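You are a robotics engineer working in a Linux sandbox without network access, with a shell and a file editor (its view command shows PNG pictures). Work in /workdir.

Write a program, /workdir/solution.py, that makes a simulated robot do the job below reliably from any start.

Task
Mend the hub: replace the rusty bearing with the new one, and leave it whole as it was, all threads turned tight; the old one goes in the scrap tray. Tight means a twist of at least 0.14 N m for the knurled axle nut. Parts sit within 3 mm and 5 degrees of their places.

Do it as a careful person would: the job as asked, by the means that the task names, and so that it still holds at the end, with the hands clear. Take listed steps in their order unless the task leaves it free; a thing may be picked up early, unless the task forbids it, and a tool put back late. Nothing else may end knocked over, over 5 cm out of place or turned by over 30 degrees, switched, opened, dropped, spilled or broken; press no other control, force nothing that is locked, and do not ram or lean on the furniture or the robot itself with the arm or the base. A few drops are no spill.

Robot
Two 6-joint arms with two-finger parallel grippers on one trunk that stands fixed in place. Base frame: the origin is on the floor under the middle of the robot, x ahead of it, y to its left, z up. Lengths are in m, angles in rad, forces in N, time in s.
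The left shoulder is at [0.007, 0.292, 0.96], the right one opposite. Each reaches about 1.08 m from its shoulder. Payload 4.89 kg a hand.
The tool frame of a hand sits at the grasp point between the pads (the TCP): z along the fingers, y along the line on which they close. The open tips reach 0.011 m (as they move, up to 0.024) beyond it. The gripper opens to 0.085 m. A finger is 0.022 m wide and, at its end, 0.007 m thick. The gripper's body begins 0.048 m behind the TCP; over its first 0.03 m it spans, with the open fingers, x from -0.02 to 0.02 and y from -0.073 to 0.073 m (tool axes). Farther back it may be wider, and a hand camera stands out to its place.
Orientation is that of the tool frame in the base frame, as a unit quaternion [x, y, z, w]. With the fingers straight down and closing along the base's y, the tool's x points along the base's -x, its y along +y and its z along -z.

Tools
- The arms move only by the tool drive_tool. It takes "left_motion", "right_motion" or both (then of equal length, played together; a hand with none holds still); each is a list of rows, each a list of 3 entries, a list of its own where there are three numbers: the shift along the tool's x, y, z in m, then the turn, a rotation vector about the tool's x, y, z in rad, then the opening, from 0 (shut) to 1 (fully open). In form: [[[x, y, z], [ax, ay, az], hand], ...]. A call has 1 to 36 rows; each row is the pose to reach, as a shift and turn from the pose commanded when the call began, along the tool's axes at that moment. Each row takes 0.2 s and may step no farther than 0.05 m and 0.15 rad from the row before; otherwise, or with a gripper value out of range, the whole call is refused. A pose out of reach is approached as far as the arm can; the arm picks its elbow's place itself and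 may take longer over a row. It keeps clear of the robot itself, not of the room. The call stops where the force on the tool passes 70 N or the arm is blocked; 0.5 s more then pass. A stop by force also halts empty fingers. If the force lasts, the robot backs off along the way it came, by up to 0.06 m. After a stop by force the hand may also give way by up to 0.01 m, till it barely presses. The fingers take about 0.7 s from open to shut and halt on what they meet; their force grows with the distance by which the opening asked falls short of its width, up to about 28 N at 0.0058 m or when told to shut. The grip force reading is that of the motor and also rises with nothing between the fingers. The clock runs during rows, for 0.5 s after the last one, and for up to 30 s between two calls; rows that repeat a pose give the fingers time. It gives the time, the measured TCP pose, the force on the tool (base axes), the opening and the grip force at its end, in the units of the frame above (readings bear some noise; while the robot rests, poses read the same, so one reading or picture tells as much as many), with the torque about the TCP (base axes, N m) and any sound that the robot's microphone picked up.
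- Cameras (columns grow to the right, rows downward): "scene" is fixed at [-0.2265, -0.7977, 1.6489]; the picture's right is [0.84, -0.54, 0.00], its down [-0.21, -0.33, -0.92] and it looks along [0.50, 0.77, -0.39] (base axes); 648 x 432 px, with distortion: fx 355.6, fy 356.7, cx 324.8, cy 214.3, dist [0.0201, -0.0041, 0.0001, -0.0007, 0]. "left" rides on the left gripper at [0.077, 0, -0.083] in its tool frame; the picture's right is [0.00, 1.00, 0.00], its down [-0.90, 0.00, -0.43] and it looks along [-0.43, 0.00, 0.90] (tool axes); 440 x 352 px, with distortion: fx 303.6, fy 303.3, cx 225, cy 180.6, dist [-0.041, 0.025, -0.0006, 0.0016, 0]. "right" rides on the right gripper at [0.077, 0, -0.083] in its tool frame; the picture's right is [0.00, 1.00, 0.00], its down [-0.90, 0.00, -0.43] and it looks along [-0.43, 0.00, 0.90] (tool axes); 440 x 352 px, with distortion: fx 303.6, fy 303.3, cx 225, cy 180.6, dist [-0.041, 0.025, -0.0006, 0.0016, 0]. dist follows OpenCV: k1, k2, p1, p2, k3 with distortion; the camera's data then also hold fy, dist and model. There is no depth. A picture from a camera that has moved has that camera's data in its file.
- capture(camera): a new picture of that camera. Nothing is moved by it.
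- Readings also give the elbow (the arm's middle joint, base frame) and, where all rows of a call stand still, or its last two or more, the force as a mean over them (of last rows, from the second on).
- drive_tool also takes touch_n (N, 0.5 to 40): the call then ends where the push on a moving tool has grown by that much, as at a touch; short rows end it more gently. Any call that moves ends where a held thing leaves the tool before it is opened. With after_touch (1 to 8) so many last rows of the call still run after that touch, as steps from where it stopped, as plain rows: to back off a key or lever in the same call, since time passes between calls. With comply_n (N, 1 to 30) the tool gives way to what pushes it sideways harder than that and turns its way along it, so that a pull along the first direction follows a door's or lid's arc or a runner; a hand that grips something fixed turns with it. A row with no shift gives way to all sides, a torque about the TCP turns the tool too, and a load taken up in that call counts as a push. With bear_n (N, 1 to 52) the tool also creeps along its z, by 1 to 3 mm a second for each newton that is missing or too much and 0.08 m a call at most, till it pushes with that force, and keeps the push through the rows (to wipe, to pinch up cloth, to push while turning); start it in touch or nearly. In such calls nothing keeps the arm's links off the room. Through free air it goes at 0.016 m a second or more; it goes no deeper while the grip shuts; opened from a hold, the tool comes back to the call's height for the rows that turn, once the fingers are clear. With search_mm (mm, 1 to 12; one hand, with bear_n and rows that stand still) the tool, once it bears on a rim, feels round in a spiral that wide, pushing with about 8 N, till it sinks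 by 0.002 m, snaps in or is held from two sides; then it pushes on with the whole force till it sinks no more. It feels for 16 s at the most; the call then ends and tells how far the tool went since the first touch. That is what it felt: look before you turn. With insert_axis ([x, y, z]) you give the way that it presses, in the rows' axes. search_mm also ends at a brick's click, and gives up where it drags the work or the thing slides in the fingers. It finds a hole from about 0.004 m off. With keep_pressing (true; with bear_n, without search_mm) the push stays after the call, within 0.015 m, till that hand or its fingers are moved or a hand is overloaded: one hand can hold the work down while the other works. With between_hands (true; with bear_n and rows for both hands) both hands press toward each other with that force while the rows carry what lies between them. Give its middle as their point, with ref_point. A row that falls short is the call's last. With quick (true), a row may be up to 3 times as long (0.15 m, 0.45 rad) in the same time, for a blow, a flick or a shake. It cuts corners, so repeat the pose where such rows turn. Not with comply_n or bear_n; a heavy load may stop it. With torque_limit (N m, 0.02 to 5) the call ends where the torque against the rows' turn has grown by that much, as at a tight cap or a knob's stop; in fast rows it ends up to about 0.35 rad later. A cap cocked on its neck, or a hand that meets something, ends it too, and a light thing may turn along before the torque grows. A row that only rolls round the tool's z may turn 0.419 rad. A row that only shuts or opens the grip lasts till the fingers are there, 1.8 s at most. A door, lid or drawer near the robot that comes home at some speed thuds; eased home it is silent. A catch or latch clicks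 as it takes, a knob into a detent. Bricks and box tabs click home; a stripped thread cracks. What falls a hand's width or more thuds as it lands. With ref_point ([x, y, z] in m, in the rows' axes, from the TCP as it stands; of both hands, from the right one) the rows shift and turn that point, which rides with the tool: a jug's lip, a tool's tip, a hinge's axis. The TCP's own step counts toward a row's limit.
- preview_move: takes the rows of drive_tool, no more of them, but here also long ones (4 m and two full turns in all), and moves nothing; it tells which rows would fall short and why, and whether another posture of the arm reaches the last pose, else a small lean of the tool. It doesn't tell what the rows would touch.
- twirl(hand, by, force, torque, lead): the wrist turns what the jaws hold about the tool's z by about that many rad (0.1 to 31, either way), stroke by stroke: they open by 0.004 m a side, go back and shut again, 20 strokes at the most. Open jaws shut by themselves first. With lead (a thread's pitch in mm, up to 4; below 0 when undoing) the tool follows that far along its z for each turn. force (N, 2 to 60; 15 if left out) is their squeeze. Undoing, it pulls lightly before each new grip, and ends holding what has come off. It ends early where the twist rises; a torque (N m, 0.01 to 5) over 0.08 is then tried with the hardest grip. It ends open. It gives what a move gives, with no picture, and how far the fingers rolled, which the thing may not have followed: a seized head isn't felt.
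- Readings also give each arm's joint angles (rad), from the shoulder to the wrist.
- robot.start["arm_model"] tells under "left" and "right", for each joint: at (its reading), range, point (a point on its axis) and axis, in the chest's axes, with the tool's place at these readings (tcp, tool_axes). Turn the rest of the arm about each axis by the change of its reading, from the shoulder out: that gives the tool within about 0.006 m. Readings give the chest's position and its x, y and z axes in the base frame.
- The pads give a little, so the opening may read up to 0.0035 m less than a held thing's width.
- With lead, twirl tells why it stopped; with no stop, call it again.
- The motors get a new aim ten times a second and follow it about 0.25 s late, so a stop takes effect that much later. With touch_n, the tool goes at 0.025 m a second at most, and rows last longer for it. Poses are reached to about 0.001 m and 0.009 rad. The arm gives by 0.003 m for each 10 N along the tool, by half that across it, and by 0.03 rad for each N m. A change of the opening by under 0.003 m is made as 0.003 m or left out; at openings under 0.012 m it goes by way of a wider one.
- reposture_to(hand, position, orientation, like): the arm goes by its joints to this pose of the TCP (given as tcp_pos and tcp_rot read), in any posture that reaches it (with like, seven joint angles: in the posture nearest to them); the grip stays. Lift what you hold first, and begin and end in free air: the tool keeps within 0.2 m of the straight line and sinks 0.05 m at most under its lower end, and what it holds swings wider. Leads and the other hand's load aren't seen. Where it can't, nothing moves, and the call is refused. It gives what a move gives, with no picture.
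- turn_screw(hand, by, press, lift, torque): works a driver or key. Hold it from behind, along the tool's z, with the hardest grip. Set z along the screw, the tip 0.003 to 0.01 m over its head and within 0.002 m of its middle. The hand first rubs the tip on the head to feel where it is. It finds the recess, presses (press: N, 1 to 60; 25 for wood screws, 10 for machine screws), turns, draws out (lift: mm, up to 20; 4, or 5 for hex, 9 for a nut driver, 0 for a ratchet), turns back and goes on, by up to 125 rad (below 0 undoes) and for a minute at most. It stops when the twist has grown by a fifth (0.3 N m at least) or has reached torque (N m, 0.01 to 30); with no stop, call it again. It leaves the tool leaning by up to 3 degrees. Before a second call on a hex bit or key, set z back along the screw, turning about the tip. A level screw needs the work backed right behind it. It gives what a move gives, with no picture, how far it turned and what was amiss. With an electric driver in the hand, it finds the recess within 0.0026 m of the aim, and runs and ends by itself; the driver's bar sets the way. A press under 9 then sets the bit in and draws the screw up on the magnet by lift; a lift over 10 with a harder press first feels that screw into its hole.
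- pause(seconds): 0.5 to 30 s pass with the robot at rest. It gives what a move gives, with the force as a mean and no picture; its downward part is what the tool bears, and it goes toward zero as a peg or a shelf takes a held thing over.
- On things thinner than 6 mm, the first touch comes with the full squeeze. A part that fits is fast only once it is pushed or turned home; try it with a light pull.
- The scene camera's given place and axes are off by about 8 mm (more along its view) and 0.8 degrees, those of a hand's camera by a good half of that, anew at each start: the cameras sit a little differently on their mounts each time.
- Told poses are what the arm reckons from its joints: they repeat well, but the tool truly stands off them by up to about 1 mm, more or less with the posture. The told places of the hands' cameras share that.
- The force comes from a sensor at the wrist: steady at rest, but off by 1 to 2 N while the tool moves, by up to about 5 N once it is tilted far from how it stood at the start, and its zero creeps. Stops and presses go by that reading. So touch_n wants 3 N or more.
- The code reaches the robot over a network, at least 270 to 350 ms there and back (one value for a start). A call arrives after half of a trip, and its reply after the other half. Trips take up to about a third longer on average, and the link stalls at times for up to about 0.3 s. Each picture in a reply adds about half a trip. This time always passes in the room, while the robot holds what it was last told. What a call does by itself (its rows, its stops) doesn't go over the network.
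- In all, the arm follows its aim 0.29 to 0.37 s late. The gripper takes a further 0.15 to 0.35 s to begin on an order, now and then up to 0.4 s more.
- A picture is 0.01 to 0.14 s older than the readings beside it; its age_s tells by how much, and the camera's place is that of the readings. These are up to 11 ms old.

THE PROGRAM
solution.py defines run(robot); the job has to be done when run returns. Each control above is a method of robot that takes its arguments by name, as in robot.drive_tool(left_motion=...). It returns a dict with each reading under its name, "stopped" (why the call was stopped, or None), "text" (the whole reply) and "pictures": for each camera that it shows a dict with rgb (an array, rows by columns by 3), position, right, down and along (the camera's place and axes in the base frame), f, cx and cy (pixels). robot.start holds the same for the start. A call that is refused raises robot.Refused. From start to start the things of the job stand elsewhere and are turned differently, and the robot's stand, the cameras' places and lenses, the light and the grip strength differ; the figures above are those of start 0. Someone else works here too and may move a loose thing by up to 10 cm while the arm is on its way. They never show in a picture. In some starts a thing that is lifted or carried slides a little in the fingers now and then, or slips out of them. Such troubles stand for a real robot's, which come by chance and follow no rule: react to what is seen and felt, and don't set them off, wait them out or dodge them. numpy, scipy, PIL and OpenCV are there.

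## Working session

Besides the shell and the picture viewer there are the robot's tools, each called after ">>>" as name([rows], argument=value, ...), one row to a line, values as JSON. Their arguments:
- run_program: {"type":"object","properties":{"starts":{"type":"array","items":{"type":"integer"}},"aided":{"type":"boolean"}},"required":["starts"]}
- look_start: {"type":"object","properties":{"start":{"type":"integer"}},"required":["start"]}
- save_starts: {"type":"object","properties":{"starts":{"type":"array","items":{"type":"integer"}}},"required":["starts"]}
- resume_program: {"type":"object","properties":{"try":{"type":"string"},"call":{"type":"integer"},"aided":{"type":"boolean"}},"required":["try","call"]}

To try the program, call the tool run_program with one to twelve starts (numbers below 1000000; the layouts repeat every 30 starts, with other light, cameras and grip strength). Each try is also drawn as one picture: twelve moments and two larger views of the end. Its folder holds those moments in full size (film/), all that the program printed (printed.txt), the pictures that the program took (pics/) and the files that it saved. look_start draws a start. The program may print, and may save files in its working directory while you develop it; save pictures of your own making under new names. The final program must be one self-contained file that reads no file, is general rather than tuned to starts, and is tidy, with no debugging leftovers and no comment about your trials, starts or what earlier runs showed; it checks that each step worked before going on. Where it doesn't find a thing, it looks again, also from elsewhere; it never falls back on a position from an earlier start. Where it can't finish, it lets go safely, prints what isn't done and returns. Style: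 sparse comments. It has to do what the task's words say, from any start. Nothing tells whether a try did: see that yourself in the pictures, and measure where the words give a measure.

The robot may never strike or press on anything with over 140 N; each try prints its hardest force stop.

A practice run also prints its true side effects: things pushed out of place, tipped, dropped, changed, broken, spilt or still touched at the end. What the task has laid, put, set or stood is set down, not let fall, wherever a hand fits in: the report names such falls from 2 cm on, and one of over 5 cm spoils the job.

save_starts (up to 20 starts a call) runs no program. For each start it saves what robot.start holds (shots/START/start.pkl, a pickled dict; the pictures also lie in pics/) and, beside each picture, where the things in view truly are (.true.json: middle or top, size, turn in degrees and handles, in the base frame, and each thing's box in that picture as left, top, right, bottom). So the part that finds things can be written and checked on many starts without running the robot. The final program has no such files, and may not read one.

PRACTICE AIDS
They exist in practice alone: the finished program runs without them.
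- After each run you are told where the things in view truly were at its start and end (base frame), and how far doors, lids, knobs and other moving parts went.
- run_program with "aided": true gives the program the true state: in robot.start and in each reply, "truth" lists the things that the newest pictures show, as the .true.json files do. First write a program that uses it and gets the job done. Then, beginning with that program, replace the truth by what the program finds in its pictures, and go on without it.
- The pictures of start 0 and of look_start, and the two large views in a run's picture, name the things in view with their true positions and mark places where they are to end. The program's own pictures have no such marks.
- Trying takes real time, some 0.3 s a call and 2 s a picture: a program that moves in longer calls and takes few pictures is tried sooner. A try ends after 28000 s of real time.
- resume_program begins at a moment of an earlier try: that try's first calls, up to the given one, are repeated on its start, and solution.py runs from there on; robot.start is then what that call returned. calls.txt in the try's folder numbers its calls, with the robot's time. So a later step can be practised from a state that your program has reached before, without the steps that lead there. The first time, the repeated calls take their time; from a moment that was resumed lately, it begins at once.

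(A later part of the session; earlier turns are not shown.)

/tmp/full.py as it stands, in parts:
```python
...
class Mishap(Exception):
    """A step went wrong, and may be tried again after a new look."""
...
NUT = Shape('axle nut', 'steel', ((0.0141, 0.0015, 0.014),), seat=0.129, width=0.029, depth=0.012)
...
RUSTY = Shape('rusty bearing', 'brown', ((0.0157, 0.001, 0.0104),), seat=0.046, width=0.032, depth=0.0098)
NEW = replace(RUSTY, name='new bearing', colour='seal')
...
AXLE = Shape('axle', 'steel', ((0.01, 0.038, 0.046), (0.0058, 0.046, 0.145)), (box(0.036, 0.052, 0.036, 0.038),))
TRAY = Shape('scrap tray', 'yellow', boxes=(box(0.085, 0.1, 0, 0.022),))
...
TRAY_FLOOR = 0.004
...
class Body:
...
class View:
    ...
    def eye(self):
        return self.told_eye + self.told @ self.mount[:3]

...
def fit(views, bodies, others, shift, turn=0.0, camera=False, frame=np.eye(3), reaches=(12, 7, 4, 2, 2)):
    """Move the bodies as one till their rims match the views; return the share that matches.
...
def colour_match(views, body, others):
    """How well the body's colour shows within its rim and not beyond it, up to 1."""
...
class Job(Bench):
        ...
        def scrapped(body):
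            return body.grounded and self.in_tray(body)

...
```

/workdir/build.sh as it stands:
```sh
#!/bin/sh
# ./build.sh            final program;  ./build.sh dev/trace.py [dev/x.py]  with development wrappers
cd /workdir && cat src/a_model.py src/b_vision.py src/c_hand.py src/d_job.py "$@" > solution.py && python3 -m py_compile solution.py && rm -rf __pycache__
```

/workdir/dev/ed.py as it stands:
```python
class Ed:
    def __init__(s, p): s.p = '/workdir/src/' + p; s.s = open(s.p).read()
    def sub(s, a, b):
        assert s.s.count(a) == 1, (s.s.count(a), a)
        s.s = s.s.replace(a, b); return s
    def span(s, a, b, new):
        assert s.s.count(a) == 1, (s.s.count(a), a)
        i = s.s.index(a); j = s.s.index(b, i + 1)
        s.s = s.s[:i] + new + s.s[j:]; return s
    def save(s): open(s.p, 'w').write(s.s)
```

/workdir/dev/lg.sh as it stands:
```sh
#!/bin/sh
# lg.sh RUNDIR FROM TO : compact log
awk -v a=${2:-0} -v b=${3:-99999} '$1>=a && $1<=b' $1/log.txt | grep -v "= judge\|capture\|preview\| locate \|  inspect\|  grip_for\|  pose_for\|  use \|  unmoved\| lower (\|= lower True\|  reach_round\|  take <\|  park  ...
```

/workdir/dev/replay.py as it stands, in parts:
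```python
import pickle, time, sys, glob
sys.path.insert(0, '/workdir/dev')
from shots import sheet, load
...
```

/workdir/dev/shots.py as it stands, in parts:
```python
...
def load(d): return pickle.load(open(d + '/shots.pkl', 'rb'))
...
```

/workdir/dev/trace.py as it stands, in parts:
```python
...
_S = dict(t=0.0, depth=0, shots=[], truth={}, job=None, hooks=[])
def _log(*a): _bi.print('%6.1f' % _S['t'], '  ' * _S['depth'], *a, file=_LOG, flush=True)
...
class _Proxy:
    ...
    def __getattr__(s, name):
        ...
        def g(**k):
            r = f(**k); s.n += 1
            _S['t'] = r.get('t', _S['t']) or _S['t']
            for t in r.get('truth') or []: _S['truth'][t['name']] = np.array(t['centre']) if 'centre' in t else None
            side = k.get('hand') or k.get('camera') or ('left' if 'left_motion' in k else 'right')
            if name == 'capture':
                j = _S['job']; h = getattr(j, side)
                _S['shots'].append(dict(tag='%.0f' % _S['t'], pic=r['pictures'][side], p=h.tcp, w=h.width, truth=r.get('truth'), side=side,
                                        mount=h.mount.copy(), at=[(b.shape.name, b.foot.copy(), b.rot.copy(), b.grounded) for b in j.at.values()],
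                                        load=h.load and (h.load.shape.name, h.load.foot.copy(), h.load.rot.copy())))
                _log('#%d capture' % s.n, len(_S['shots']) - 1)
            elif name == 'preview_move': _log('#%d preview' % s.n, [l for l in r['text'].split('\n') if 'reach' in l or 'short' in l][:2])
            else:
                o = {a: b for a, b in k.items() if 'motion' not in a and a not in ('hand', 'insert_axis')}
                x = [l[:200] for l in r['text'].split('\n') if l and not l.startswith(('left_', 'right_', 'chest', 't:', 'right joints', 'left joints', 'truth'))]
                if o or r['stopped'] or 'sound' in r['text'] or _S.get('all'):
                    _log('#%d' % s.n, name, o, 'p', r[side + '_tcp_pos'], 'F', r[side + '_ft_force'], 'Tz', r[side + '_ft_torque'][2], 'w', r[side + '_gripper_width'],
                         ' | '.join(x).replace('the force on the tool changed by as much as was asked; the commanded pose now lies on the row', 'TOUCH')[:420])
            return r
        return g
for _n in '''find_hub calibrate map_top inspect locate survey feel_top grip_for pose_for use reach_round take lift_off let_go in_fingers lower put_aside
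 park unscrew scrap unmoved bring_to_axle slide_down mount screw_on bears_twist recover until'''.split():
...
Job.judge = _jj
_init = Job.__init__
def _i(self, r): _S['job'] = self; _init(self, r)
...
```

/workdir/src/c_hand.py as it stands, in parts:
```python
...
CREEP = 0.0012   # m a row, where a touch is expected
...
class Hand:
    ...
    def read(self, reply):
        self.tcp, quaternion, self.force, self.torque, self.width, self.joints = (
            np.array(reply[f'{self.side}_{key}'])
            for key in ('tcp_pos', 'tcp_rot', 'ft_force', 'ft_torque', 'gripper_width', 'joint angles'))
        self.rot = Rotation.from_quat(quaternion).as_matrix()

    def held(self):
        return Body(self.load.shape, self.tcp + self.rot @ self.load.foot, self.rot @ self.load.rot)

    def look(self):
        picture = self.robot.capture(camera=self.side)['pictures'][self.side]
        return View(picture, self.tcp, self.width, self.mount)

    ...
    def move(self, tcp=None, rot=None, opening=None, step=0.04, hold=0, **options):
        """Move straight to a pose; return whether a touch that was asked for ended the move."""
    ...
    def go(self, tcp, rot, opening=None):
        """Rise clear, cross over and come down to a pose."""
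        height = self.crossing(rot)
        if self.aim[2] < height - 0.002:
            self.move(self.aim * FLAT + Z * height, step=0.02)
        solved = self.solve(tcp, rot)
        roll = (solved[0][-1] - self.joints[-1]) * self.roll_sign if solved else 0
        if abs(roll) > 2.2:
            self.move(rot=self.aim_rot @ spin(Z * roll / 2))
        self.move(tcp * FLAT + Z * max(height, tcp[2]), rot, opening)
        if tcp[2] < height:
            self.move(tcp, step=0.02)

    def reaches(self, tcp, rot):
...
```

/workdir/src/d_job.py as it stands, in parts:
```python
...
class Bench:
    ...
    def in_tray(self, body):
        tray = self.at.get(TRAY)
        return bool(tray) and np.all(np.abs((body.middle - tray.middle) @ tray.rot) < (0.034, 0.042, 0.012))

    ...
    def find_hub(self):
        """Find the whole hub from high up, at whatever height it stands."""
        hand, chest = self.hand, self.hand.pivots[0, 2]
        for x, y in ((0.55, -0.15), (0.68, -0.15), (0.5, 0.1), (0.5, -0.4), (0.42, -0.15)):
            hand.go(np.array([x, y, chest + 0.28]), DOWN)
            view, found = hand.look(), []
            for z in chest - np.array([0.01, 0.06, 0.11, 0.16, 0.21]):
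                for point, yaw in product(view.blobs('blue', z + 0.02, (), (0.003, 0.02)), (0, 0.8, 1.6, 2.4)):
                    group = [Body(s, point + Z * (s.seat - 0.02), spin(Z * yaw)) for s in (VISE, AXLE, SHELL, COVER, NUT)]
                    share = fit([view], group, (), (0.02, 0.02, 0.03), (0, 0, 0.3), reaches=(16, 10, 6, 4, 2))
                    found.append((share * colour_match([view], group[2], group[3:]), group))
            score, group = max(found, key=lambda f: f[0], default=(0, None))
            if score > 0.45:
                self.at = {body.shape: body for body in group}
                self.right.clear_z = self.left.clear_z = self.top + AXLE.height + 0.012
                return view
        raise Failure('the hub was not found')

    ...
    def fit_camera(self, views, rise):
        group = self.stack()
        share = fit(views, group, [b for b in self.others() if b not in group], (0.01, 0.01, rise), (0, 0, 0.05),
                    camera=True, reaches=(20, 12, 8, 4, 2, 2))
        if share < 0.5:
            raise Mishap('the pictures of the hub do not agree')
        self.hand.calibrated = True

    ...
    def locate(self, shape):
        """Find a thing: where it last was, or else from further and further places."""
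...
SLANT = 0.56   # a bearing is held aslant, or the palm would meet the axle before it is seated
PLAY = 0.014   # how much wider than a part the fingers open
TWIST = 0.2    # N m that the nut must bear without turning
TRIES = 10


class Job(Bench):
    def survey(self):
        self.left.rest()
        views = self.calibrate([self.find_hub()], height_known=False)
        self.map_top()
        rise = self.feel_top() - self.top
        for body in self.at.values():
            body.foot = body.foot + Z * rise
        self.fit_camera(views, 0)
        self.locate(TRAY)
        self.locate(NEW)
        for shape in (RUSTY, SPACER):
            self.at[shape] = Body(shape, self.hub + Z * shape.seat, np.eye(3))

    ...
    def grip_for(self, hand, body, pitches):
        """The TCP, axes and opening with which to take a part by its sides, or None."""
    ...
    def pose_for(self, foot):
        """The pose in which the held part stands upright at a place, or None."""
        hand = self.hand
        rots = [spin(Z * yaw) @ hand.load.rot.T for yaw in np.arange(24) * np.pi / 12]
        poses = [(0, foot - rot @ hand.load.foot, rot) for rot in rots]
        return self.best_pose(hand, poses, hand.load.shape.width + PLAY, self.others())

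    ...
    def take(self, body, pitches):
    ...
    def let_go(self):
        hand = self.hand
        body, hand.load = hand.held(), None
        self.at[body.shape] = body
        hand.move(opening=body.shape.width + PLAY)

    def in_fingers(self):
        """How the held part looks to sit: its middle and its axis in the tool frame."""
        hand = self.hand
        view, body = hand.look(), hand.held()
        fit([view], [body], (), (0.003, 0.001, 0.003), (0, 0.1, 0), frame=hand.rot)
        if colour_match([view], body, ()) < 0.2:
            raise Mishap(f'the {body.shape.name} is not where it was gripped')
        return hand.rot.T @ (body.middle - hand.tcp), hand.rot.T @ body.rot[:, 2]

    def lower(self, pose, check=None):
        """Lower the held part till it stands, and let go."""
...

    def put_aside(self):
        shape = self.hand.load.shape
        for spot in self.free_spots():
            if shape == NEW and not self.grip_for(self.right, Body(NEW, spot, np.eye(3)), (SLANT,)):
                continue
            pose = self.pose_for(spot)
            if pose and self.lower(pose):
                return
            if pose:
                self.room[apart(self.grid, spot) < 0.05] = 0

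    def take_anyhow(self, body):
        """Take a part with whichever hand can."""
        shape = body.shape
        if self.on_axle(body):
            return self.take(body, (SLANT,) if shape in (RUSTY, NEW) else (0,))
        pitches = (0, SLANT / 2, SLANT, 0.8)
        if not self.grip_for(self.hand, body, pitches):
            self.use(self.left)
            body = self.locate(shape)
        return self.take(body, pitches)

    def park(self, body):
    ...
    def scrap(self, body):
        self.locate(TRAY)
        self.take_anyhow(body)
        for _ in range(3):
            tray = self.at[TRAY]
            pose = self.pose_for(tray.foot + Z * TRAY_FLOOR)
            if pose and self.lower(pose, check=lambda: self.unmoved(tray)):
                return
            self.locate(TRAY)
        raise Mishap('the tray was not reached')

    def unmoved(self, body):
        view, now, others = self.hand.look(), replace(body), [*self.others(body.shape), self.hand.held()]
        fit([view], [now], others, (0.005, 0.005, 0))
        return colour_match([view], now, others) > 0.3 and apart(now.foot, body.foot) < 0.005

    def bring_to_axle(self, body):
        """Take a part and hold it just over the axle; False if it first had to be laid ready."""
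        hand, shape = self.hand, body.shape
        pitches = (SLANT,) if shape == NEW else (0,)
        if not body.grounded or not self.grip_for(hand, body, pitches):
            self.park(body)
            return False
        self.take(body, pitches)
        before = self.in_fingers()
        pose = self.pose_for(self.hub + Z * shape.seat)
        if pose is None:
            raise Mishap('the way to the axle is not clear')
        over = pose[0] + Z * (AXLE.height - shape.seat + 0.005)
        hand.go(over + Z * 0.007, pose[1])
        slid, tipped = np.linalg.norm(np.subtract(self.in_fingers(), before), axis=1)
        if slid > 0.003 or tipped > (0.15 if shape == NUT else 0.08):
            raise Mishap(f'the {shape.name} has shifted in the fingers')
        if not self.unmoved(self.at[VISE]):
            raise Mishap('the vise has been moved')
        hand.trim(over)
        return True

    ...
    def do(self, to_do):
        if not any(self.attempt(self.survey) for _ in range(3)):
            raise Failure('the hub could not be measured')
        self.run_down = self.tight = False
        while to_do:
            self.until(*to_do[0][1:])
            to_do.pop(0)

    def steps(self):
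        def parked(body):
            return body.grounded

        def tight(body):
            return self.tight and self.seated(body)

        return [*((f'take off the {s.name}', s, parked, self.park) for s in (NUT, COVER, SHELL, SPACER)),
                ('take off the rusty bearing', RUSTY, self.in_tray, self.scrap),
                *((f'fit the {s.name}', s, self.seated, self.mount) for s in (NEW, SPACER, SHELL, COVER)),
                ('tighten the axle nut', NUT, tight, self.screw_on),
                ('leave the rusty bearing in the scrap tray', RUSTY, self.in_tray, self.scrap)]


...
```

```bash
cd /workdir && python3 - <<'E'
import sys; sys.path.insert(0,'/workdir/dev')
from ed import Ed
e=Ed('c_hand.py')
e.sub('''        if tcp[2] < height:
            self.move(tcp, step=0.02)
''','''        if tcp[2] < height and self.move(tcp, step=0.005, touch_n=7):
            raise Mishap('something is in the way')
''').save()
e=Ed('d_job.py')
e.sub('''                self.right.clear_z = self.left.clear_z = self.top + AXLE.height + 0.012
''','')
e.sub('''        self.fit_camera(views, 0)
''','''        self.fit_camera(views, 0)
        self.right.clear_z = self.left.clear_z = self.top + AXLE.height + 0.012
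''')
e.span("    def in_fingers(","    def put_aside(",'''    def sits_true(self):
        """Look at the held part. If it has slid or tipped in the fingers, note how it sits now."""
        hand = self.hand
        view, was, body = hand.look(), hand.held(), hand.held()
        for _ in range(2):
            fit([view], [body], (), (0.003, 0.001, 0.003), (0, 0.1, 0), frame=hand.rot)
        slid, tipped = np.linalg.norm([body.middle - was.middle, body.rot[:, 2] - was.rot[:, 2]], axis=1)
        if colour_match([view], body, ()) < 0.2:
            return False
        if slid < 0.003 and tipped < (0.16 if body.shape == NUT else 0.08):
            return True
        hand.load = Body(body.shape, hand.rot.T @ (body.foot - hand.tcp), hand.rot.T @ body.rot)
        return False

    def set_down(self, spot, tray=None):
        """Stand the held part on a spot, by touch; False if the spot will not do."""
        hand, shape = self.hand, self.hand.load.shape
        for _ in range(2):
            pose = self.pose_for(spot)
            if pose is None:
                return False
            hand.go(pose[0] + Z * 0.05, pose[1])
            if self.sits_true():
                break
        if tray and not self.unmoved(tray):
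            return False
        if not hand.move(pose[0] + Z * 0.012, step=0.004, touch_n=4):
            hand.move(pose[0] - Z * 0.012, step=CREEP, touch_n=4)
        early = hand.tcp[2] - pose[0][2]
        if not -0.011 < early < shape.depth:
            return False
        self.let_go()
        self.at[shape] = Body(shape, spot, np.eye(3), True)
        return True

''')
e.span("            pose = self.pose_for(spot)\n            if pose and self.lower(pose):","    def take_anyhow(",'''            self.tried.append(spot)
            if self.set_down(spot):
                return

''')
e.sub("            self.tried.append(spot)\n","")
e.span("        for _ in range(3):\n            tray = self.at[TRAY]","    def unmoved(",'''        for _ in range(3):
            tray = self.at[TRAY]
            self.laid = self.set_down(tray.foot + Z * TRAY_FLOOR, tray)
            if self.laid:
                return
            self.locate(TRAY)
        raise Mishap('the tray was not reached')

''')
e.sub('''        self.locate(TRAY)
        self.take_anyhow(body)
''','''        self.locate(TRAY)
        self.laid = False
        self.take_anyhow(body)
''')
e.sub("        before = self.in_fingers()\n","")
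e.span("        slid, tipped = np.linalg.norm(np.subtract(","            raise Mishap(f'the {shape.name} has shifted","        if not self.sits_true():\n")
e.sub("        self.run_down = self.tight = False\n        while","        while")
e.sub('''class Job(Bench):
''','''class Job(Bench):
    laid = run_down = tight = False

''')
e.sub('''        def tight(body):''','''        def scrapped(body):
            return self.in_tray(body) and (self.laid or not self.grip_for(self.right, body, ANY_PITCH))

        def tight(body):''')
e.s=e.s.replace("RUSTY, self.in_tray, self.scrap","RUSTY, scrapped, self.scrap")
e.sub('''        pitches = (0, SLANT / 2, SLANT, 0.8)
        if not self.grip_for(self.hand, body, pitches):''','''        if not self.grip_for(self.hand, body, ANY_PITCH):''')
e.sub("        return self.take(body, pitches)\n","        return self.take(body, ANY_PITCH)\n")
e.sub("PLAY = 0.014","ANY_PITCH = (0, SLANT / 2, SLANT, 0.8)\nPLAY = 0.014")
e.sub("TRIES = 10","TRIES = 14")
e.save()
E
sed -n '/^class Job/,$p' src/d_job.py | sed -n '95,215p'
```

```text
            view, near, others = hand.look(), replace(body), self.others(shape)
            fit([view], [near], others, (0.005, 0.005, 0))
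            if colour_match([view], near, others) < 0.25 or apart(near.foot, body.foot) > 0.004:
                raise Mishap(f'the {shape.name} has been moved')
            tcp, body.foot = tcp + (near.foot - body.foot) / 2, (near.foot + body.foot) / 2
        if hand.move(tcp + Z * 0.004, step=0.003, touch_n=6):
            raise Mishap(f'something is in the way of the {shape.name}')
        hand.trim(tcp)

    def hold(self, body):
        hand = self.hand
        middle = hand.rot.T @ (body.middle - hand.tcp) * (1, 0, 1)
        rot = hand.aim_rot.T @ body.rot
        hand.load = Body(body.shape, middle - rot[:, 2] * body.shape.height / 2, rot)
        del self.at[body.shape]

    def take(self, body, pitches):
        self.reach_round(body, pitches)
        self.hand.move(opening=0)
        if abs(self.hand.width - body.shape.width) > 0.003:
            raise Mishap(f'the {body.shape.name} was missed')
        on_axle = self.on_axle(body)
        self.hold(body)
        if on_axle:
            self.lift_off()

    def lift_off(self):
        hand = self.hand
        if hand.move(hand.aim * FLAT + Z * hand.crossing(hand.aim_rot), step=0.003, touch_n=9):
            self.let_go()
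            raise Mishap('the part sticks on the axle')

    def let_go(self):
        hand = self.hand
        body, hand.load = hand.held(), None
        self.at[body.shape] = body
        hand.move(opening=body.shape.width + PLAY)

    def sits_true(self):
        """Look at the held part. If it has slid or tipped in the fingers, note how it sits now."""
        hand = self.hand
        view, was, body = hand.look(), hand.held(), hand.held()
        for _ in range(2):
            fit([view], [body], (), (0.003, 0.001, 0.003), (0, 0.1, 0), frame=hand.rot)
        slid, tipped = np.linalg.norm([body.middle - was.middle, body.rot[:, 2] - was.rot[:, 2]], axis=1)
        if colour_match([view], body, ()) < 0.2:
            return False
        if slid < 0.003 and tipped < (0.16 if body.shape == NUT else 0.08):
            return True
        hand.load = Body(body.shape, hand.rot.T @ (body.foot - hand.tcp), hand.rot.T @ body.rot)
        return False

    def set_down(self, spot, tray=None):
        """Stand the held part on a spot, by touch; False if the spot will not do."""
        hand, shape = self.hand, self.hand.load.shape
        for _ in range(2):
            pose = self.pose_for(spot)
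            if pose is None:
                return False
            hand.go(pose[0] + Z * 0.05, pose[1])
            if self.sits_true():
                break
        if tray and not self.unmoved(tray):
            return False
        if not hand.move(pose[0] + Z * 0.012, step=0.004, touch_n=4):
            hand.move(pose[0] - Z * 0.012, step=CREEP, touch_n=4)
        early = hand.tcp[2] - pose[0][2]
        if not -0.011 < early < shape.depth:
            return False
        self.let_go()
        self.at[shape] = Body(shape, spot, np.eye(3), True)
        return True

    def put_aside(self):
        shape = self.hand.load.shape
        for spot in self.free_spots():
            if shape == NEW and not self.grip_for(self.right, Body(NEW, spot, np.eye(3)), (SLANT,)):
                continue
            if self.set_down(spot):
                return

    def take_anyhow(self, body):
        """Take a part with whichever hand can."""
        shape = body.shape
        if self.on_axle(body):
            return self.take(body, (SLANT,) if shape in (RUSTY, NEW) else (0,))
        if not self.grip_for(self.hand, body, ANY_PITCH):
            self.use(self.left)
            body = self.locate(shape)
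        return self.take(body, ANY_PITCH)

    def park(self, body):
        if body.shape == NUT and self.on_axle(body):
            self.unscrew(body)
        else:
            self.take_anyhow(body)
        if self.hand.load:
            self.put_aside()

    def unscrew(self, nut):
        """Give the nut some turns, and hold it if it comes off."""
        hand = self.hand
        self.reach_round(nut)
        if nut.foot[2] > self.top + NUT.seat + 0.01:
            start, opening = hand.aim, hand.opening
            hand.move(opening=0)
            if not hand.move(start + Z * 0.012, step=CREEP, touch_n=5):
                return self.hold(replace(nut, foot=nut.foot + Z * 0.012))
            hand.move(start, opening=opening)
        hand.twirl(by=-25, force=30, lead=-PITCH_MM)
        if hand.opening == 0:
            self.hold(replace(nut, foot=hand.tcp - Z * (tip_reach(NUT.width) + 0.003)))
            self.lift_off()

    def scrap(self, body):
        self.locate(TRAY)
        self.laid = False
        self.take_anyhow(body)
        for _ in range(3):
            tray = self.at[TRAY]
            self.laid = self.set_down(tray.foot + Z * TRAY_FLOOR, tray)
```

```bash
cd /workdir && python3 - <<'E'
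p='dev/trace.py'; s=open(p).read()
s=s.replace("in_fingers lower","sits_true set_down")
s=s.replace("r = f(**k); s.n += 1","r = f(**k); s.n += 1\n            if name == 'drive_tool': _S['drive'] = s.n")
s=s.replace("_init = Job.__init__",'''_u = Job.until
def _uu(self, shape, *a):
    if shape in (NEW, RUSTY, NUT) and not _S.get('resumed'):
        st = dict(at=[(b.shape.name, b.foot, b.rot, b.grounded) for b in self.at.values()], grid=self.grid, room=self.room, bounds=self.bounds,
                  model={k: self.hand.robot.start[k] for k in ('arm_model', 'chest position', 'chest axes')}, call=_S['drive'],
                  hands={h.side: {k: getattr(h, k) for k in ('mount', 'calibrated', 'aim', 'aim_rot', 'opening', 'clear_z')} for h in (self.right, self.left)})
        _pk.dump(st, open('state_%d.pkl' % _S['drive'], 'wb')); _log('STATE', shape.name, _S['drive'])
    return _u(self, shape, *a)
Job.until = _uu
_init = Job.__init__''')
open(p,'w').write(s)
p='dev/lg.sh'; s=open(p).read()
s=s.replace("\\| lower (\\|= lower True","\\|= set_down True\\|  sits_true\\|= sits_true True\\|= unmoved True\\|  mount <\\|  bring_to_axle\\|  screw_on <\\|  scrap <\\|  unscrew <\\|^ *[0-9.]* *! ")
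open(p,'w').write(s)
E
./build.sh dev/trace.py
```

```text
(no output)
```

>>> run_program(starts=[32,38,49,54,59,45], aided=true)

```text
start 32: the program ran to its end; ended at 1123 s after 403 calls; force stops 0; side effects: none; picture: runs/019_start32/film.png
truly, at the start (base frame, m): new bearing middle [0.683, -0.318, 0.855], turned 93.0 degrees; hub shell middle [0.74, -0.21, 0.932], turned -90.0 degrees; dust cover middle [0.74, -0.21, 0.972], turned -90.0 degrees; knurled axle nut middle [0.74, -0.21, 0.986], turned -90.0 degrees; scrap top [0.78, -0.4, 0.854], turned -90.0 degrees; foot pump pedal middle [0.55, -0.69, 0.867], turned to -0.0 degrees (shut 0.0, open 24.0); tumble dryer start button middle [0.539, -0.465, 0.76], slid to -0.0 (shut 0.0, open 0.002); scrap tray middle [0.78, -0.4, 0.861], turned -90.0 degrees; tumble dryer power button middle [0.539, -0.36, 0.76], slid to -0.0 (shut 0.0, open 0.002)
truly, at the end (base frame, m): new bearing middle [0.74, -0.21, 0.901], turned 108.0 degrees; hub shell middle [0.74, -0.21, 0.932], turned -90.0 degrees; rusty bearing middle [0.782, -0.399, 0.859], turned -90.0 degrees; scrap top [0.78, -0.4, 0.854], turned -90.0 degrees; foot pump pedal middle [0.55, -0.69, 0.867], turned to -0.0 degrees (shut 0.0, open 24.0)
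truly, parts that move: foot pump pedal turns from 0 (shut) to 24 (open) degrees: -0 at the start, -0 to -0 on the way, -0 at the end; tumble dryer start button slides from 0 (shut) to 2 (open) mm: -0 at the start, -0 to -0 on the way, -0 at the end; tumble dryer power button slides from 0 (shut) to 2 (open) mm: -0 at the start, -0 to -0 on the way, -0 at the end; tumble dryer program dial turns from 0 (shut) to 315 (open) degrees: -0 at the start, -0 to -0 on the way, -0 at the end; tumble dryer water tank slides from 0 (shut) to 200 (open) mm: 0 at the start, 0 to 0 on the way, 0 at the end; washing machine start button slides from 0 (shut) to 2 (open) mm: -0 at the start, -0 to -0 on the way, -0 at the end; washing machine power button slides from 0 (shut) to 2 (open) mm: -0 at the start, -0 to -0 on the way, -0 at the end; tumble dryer door turns from 0 (shut) to 130 (open) degrees: 0 at the start, 0 to 0 on the way, 0 at the end
[1119] The hub is mended.
end t 1122 cpu 19 pics 92

start 38: the program ran to its end; ended at 1224 s after 455 calls; force stops 0; side effects: none; picture: runs/019_start38/film.png
truly, at the start (base frame, m): new bearing middle [0.742, -0.005, 0.855], turned -12.0 degrees; hub shell middle [0.64, -0.11, 0.932], turned -90.0 degrees; dust cover middle [0.64, -0.11, 0.972], turned -90.0 degrees; knurled axle nut middle [0.64, -0.11, 0.986], turned -90.0 degrees; scrap top [0.68, -0.3, 0.854], turned -90.0 degrees; scrap tray middle [0.68, -0.3, 0.861], turned -90.0 degrees
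truly, at the end (base frame, m): new bearing middle [0.64, -0.11, 0.901], turned 48.0 degrees; hub shell middle [0.64, -0.11, 0.932], turned -87.0 degrees; dust cover middle [0.64, -0.11, 0.972], turned -80.0 degrees; knurled axle nut middle [0.64, -0.11, 0.986], turned 106.0 degrees; rusty bearing middle [0.682, -0.3, 0.859], turned -90.0 degrees; scrap top [0.68, -0.3, 0.854], turned -90.0 degrees; foot pump pedal middle [0.45, -0.59, 0.867], turned to -0.0 degrees (shut 0.0, open 24.0)
truly, parts that move: tumble dryer program dial turns from 0 (shut) to 315 (open) degrees: -0 at the start, -0 to -0 on the way, -0 at the end; tumble dryer water tank slides from 0 (shut) to 200 (open) mm: 0 at the start, 0 to 0 on the way, 0 at the end; tumble dryer power button slides from 0 (shut) to 2 (open) mm: -0 at the start, -0 to -0 on the way, -0 at the end; tumble dryer start button slides from 0 (shut) to 2 (open) mm: -0 at the start, -0 to -0 on the way, -0 at the end; foot pump pedal turns from 0 (shut) to 24 (open) degrees: -0 at the start, -0 to -0 on the way, -0 at the end; tumble dryer door turns from 0 (shut) to 130 (open) degrees: 0 at the start, 0 to 0 on the way, 0 at the end; washing machine start button slides from 0 (shut) to 2 (open) mm: -0 at the start, -0 to -0 on the way, -0 at the end; washing machine power button slides from 0 (shut) to 2 (open) mm: -0 at the start, -0 to -0 on the way, -0 at the end
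[714] Setback: the new bearing slipped.
[1220] The hub is mended.
end t 1224 cpu 22 pics 95

start 49: the program ran to its end; ended at 1166 s after 446 calls; force stops 0; side effects: none; picture: runs/019_start49/film.png
truly, at the start (base frame, m): new bearing middle [0.555, -0.07, 0.855], turned 137.0 degrees; hub shell middle [0.64, -0.11, 0.932], turned -90.0 degrees; dust cover middle [0.64, -0.11, 0.972], turned -90.0 degrees; knurled axle nut middle [0.64, -0.11, 0.986], turned -90.0 degrees; scrap top [0.68, -0.3, 0.854], turned -90.0 degrees; foot pump pedal middle [0.45, -0.59, 0.867], turned to -0.0 degrees (shut 0.0, open 24.0); scrap tray middle [0.68, -0.3, 0.861], turned -90.0 degrees; tumble dryer start button middle [0.439, -0.365, 0.76], slid to -0.0 (shut 0.0, open 0.002); axle vise middle [0.64, -0.11, 0.922], turned -90.0 degrees; tumble dryer water tank middle [0.513, 0.078, 0.768], slid to 0.0 (shut 0.0, open 0.2)
truly, at the end (base frame, m): new bearing middle [0.64, -0.11, 0.901], turned 136.0 degrees; hub shell middle [0.64, -0.11, 0.932], turned -90.0 degrees; dust cover middle [0.64, -0.11, 0.972], turned -90.0 degrees; knurled axle nut middle [0.64, -0.11, 0.986], turned 72.0 degrees; rusty bearing middle [0.68, -0.3, 0.859], turned -74.0 degrees; scrap top [0.68, -0.3, 0.854], turned -90.0 degrees; foot pump pedal middle [0.45, -0.59, 0.867], turned to -0.0 degrees (shut 0.0, open 24.0)
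truly, parts that move: foot pump pedal turns from 0 (shut) to 24 (open) degrees: -0 at the start, -0 to -0 on the way, -0 at the end; tumble dryer start button slides from 0 (shut) to 2 (open) mm: -0 at the start, -0 to -0 on the way, -0 at the end; tumble dryer water tank slides from 0 (shut) to 200 (open) mm: 0 at the start, 0 to 0 on the way, 0 at the end; tumble dryer program dial turns from 0 (shut) to 315 (open) degrees: -0 at the start, -0 to -0 on the way, -0 at the end; tumble dryer power button slides from 0 (shut) to 2 (open) mm: -0 at the start, -0 to -0 on the way, -0 at the end; tumble dryer door turns from 0 (shut) to 130 (open) degrees: 0 at the start, 0 to 0 on the way, 0 at the end; washing machine start button slides from 0 (shut) to 2 (open) mm: -0 at the start, -0 to -0 on the way, -0 at the end; washing machine power button slides from 0 (shut) to 2 (open) mm: -0 at the start, -0 to -0 on the way, -0 at the end
[644] Setback: the new bearing has shifted in the fingers.
[1162] The hub is mended.
end t 1166 cpu 23 pics 95

start 54: the program ran to its end; ended at 1218 s after 440 calls; force stops 0; side effects: none; picture: runs/019_start54/film.png
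truly, at the start (base frame, m): new bearing middle [0.564, -0.135, 0.855], turned 45.0 degrees; hub shell middle [0.69, -0.21, 0.932], turned -90.0 degrees; dust cover middle [0.69, -0.21, 0.972], turned -90.0 degrees; knurled axle nut middle [0.69, -0.21, 0.986], turned -90.0 degrees; scrap top [0.73, -0.4, 0.854], turned -90.0 degrees; axle vise middle [0.69, -0.21, 0.922], turned -90.0 degrees; tumble dryer power button middle [0.489, -0.36, 0.76], slid to -0.0 (shut 0.0, open 0.002)
truly, at the end (base frame, m): new bearing middle [0.69, -0.21, 0.901], turned 45.0 degrees; hub shell middle [0.69, -0.21, 0.932], turned -90.0 degrees; rusty bearing middle [0.732, -0.4, 0.859], turned -75.0 degrees; scrap top [0.73, -0.4, 0.854], turned -90.0 degrees; foot pump pedal middle [0.5, -0.69, 0.867], turned to -0.0 degrees (shut 0.0, open 24.0)
truly, parts that move: tumble dryer power button slides from 0 (shut) to 2 (open) mm: -0 at the start, -0 to -0 on the way, -0 at the end; tumble dryer program dial turns from 0 (shut) to 315 (open) degrees: -0 at the start, -0 to -0 on the way, -0 at the end; tumble dryer water tank slides from 0 (shut) to 200 (open) mm: 0 at the start, 0 to 0 on the way, 0 at the end; tumble dryer start button slides from 0 (shut) to 2 (open) mm: -0 at the start, -0 to -0 on the way, -0 at the end; tumble dryer door turns from 0 (shut) to 130 (open) degrees: 0 at the start, 0 to 0 on the way, 0 at the end; washing machine start button slides from 0 (shut) to 2 (open) mm: -0 at the start, -0 to -0 on the way, -0 at the end; washing machine power button slides from 0 (shut) to 2 (open) mm: -0 at the start, -0 to -0 on the way, -0 at the end; foot pump pedal turns from 0 (shut) to 24 (open) degrees: -0 at the start, -0 to -0 on the way, -0 at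 the end
[649] Setback: the new bearing has shifted in the fingers.
[1214] The hub is mended.
end t 1218 cpu 26 pics 95

start 59: the program ran to its end; ended at 1219 s after 461 calls; force stops 0; side effects: none; picture: runs/019_start59/film.png
truly, at the start (base frame, m): new bearing middle [0.545, -0.054, 0.855], turned -62.0 degrees; hub shell middle [0.64, -0.11, 0.932], turned -90.0 degrees; dust cover middle [0.64, -0.11, 0.972], turned -90.0 degrees; knurled axle nut middle [0.64, -0.11, 0.986], turned -90.0 degrees; scrap top [0.68, -0.3, 0.854], turned -90.0 degrees; tumble dryer water tank middle [0.513, 0.078, 0.768], slid to 0.0 (shut 0.0, open 0.2); axle vise middle [0.64, -0.11, 0.922], turned -90.0 degrees; washing machine start button middle [0.464, 0.275, 0.76], slid to -0.0 (shut 0.0, open 0.002); scrap tray middle [0.68, -0.3, 0.861], turned -90.0 degrees; washing machine power button middle [0.464, 0.38, 0.76], slid to -0.0 (shut 0.0, open 0.002)
truly, at the end (base frame, m): new bearing middle [0.64, -0.11, 0.901], turned -69.0 degrees; hub shell middle [0.64, -0.11, 0.932], turned -90.0 degrees; dust cover middle [0.64, -0.11, 0.972], turned -90.0 degrees; knurled axle nut middle [0.64, -0.11, 0.986], turned 101.0 degrees; rusty bearing middle [0.682, -0.301, 0.859], turned -75.0 degrees; scrap top [0.68, -0.301, 0.854], turned -90.0 degrees; foot pump pedal middle [0.45, -0.59, 0.867], turned to -0.0 degrees (shut 0.0, open 24.0)
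truly, parts that move: tumble dryer water tank slides from 0 (shut) to 200 (open) mm: 0 at the start, 0 to 0 on the way, 0 at the end; washing machine start button slides from 0 (shut) to 2 (open) mm: -0 at the start, -0 to -0 on the way, -0 at the end; washing machine power button slides from 0 (shut) to 2 (open) mm: -0 at the start, -0 to -0 on the way, -0 at the end; tumble dryer program dial turns from 0 (shut) to 315 (open) degrees: -0 at the start, -0 to -0 on the way, -0 at the end; tumble dryer start button slides from 0 (shut) to 2 (open) mm: -0 at the start, -0 to -0 on the way, -0 at the end; foot pump pedal turns from 0 (shut) to 24 (open) degrees: -0 at the start, -0 to -0 on the way, -0 at the end; tumble dryer door turns from 0 (shut) to 130 (open) degrees: 0 at the start, 0 to 0 on the way, 0 at the end; tumble dryer power button slides from 0 (shut) to 2 (open) mm: -0 at the start, -0 to -0 on the way, -0 at the end
[693] Setback: the new bearing has shifted in the fingers.
[1216] The hub is mended.
end t 1219 cpu 23 pics 97

start 45: the program ran to its end; ended at 524 s after 184 calls; force stops 0; side effects: hb nut on the floor; picture: runs/019_start45/film.png
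truly, at the start (base frame, m): new bearing middle [0.632, 0.057, 0.855], turned 48.0 degrees; hub shell middle [0.64, -0.11, 0.932], turned -90.0 degrees; dust cover middle [0.64, -0.11, 0.972], turned -90.0 degrees; knurled axle nut middle [0.64, -0.11, 0.986], turned -90.0 degrees; scrap top [0.68, -0.3, 0.854], turned -90.0 degrees; tumble dryer water tank middle [0.513, 0.078, 0.768], slid to 0.0 (shut 0.0, open 0.2); axle vise middle [0.64, -0.11, 0.922], turned -90.0 degrees; scrap tray middle [0.68, -0.3, 0.861], turned -90.0 degrees; washing machine start button middle [0.464, 0.275, 0.76], slid to -0.0 (shut 0.0, open 0.002); tumble dryer program dial middle [0.431, -0.105, 0.776], turned to -0.0 degrees (shut 0.0, open 315.0)
truly, at the end (base frame, m): new bearing middle [0.632, 0.057, 0.855], turned 48.0 degrees; hub shell middle [0.64, -0.11, 0.932], turned -90.0 degrees; dust cover middle [0.64, -0.11, 0.972], turned -90.0 degrees; knurled axle nut middle [0.377, 0.527, 0.007], turned 53.0 degrees; scrap top [0.68, -0.3, 0.854], turned -90.0 degrees; foot pump pedal middle [0.45, -0.59, 0.867], turned to -0.0 degrees (shut 0.0, open 24.0)
truly, parts that move: tumble dryer water tank slides from 0 (shut) to 200 (open) mm: 0 at the start, 0 to 0 on the way, 0 at the end; washing machine start button slides from 0 (shut) to 2 (open) mm: -0 at the start, -0 to -0 on the way, -0 at the end; tumble dryer program dial turns from 0 (shut) to 315 (open) degrees: -0 at the start, -0 to -0 on the way, -0 at the end; tumble dryer door turns from 0 (shut) to 130 (open) degrees: 0 at the start, 0 to 0 on the way, 0 at the end; washing machine power button slides from 0 (shut) to 2 (open) mm: -0 at the start, -0 to -0 on the way, -0 at the end; tumble dryer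 power button slides from 0 (shut) to 2 (open) mm: -0 at the start, -0 to -0 on the way, -0 at the end; tumble dryer start button slides from 0 (shut) to 2 (open) mm: -0 at the start, -0 to -0 on the way, -0 at the end; foot pump pedal turns from 0 (shut) to 24 (open) degrees: -0 at the start, -0 to -0 on the way, -0 at the end
[404] Setback: the axle nut slipped.
[520] Stopped, as the axle nut was not found. Not done: take off the axle nut; take off the dust cover; take off the hub shell; take off the spacer sleeve; take off the rusty bearing; fit the new bearing; fit the spacer sleeve; fit the hub shell; fit the dust cover; tighten the axle nut; leave the rusty bearing in the scrap tray.
end t 524 cpu 22 pics 61
```

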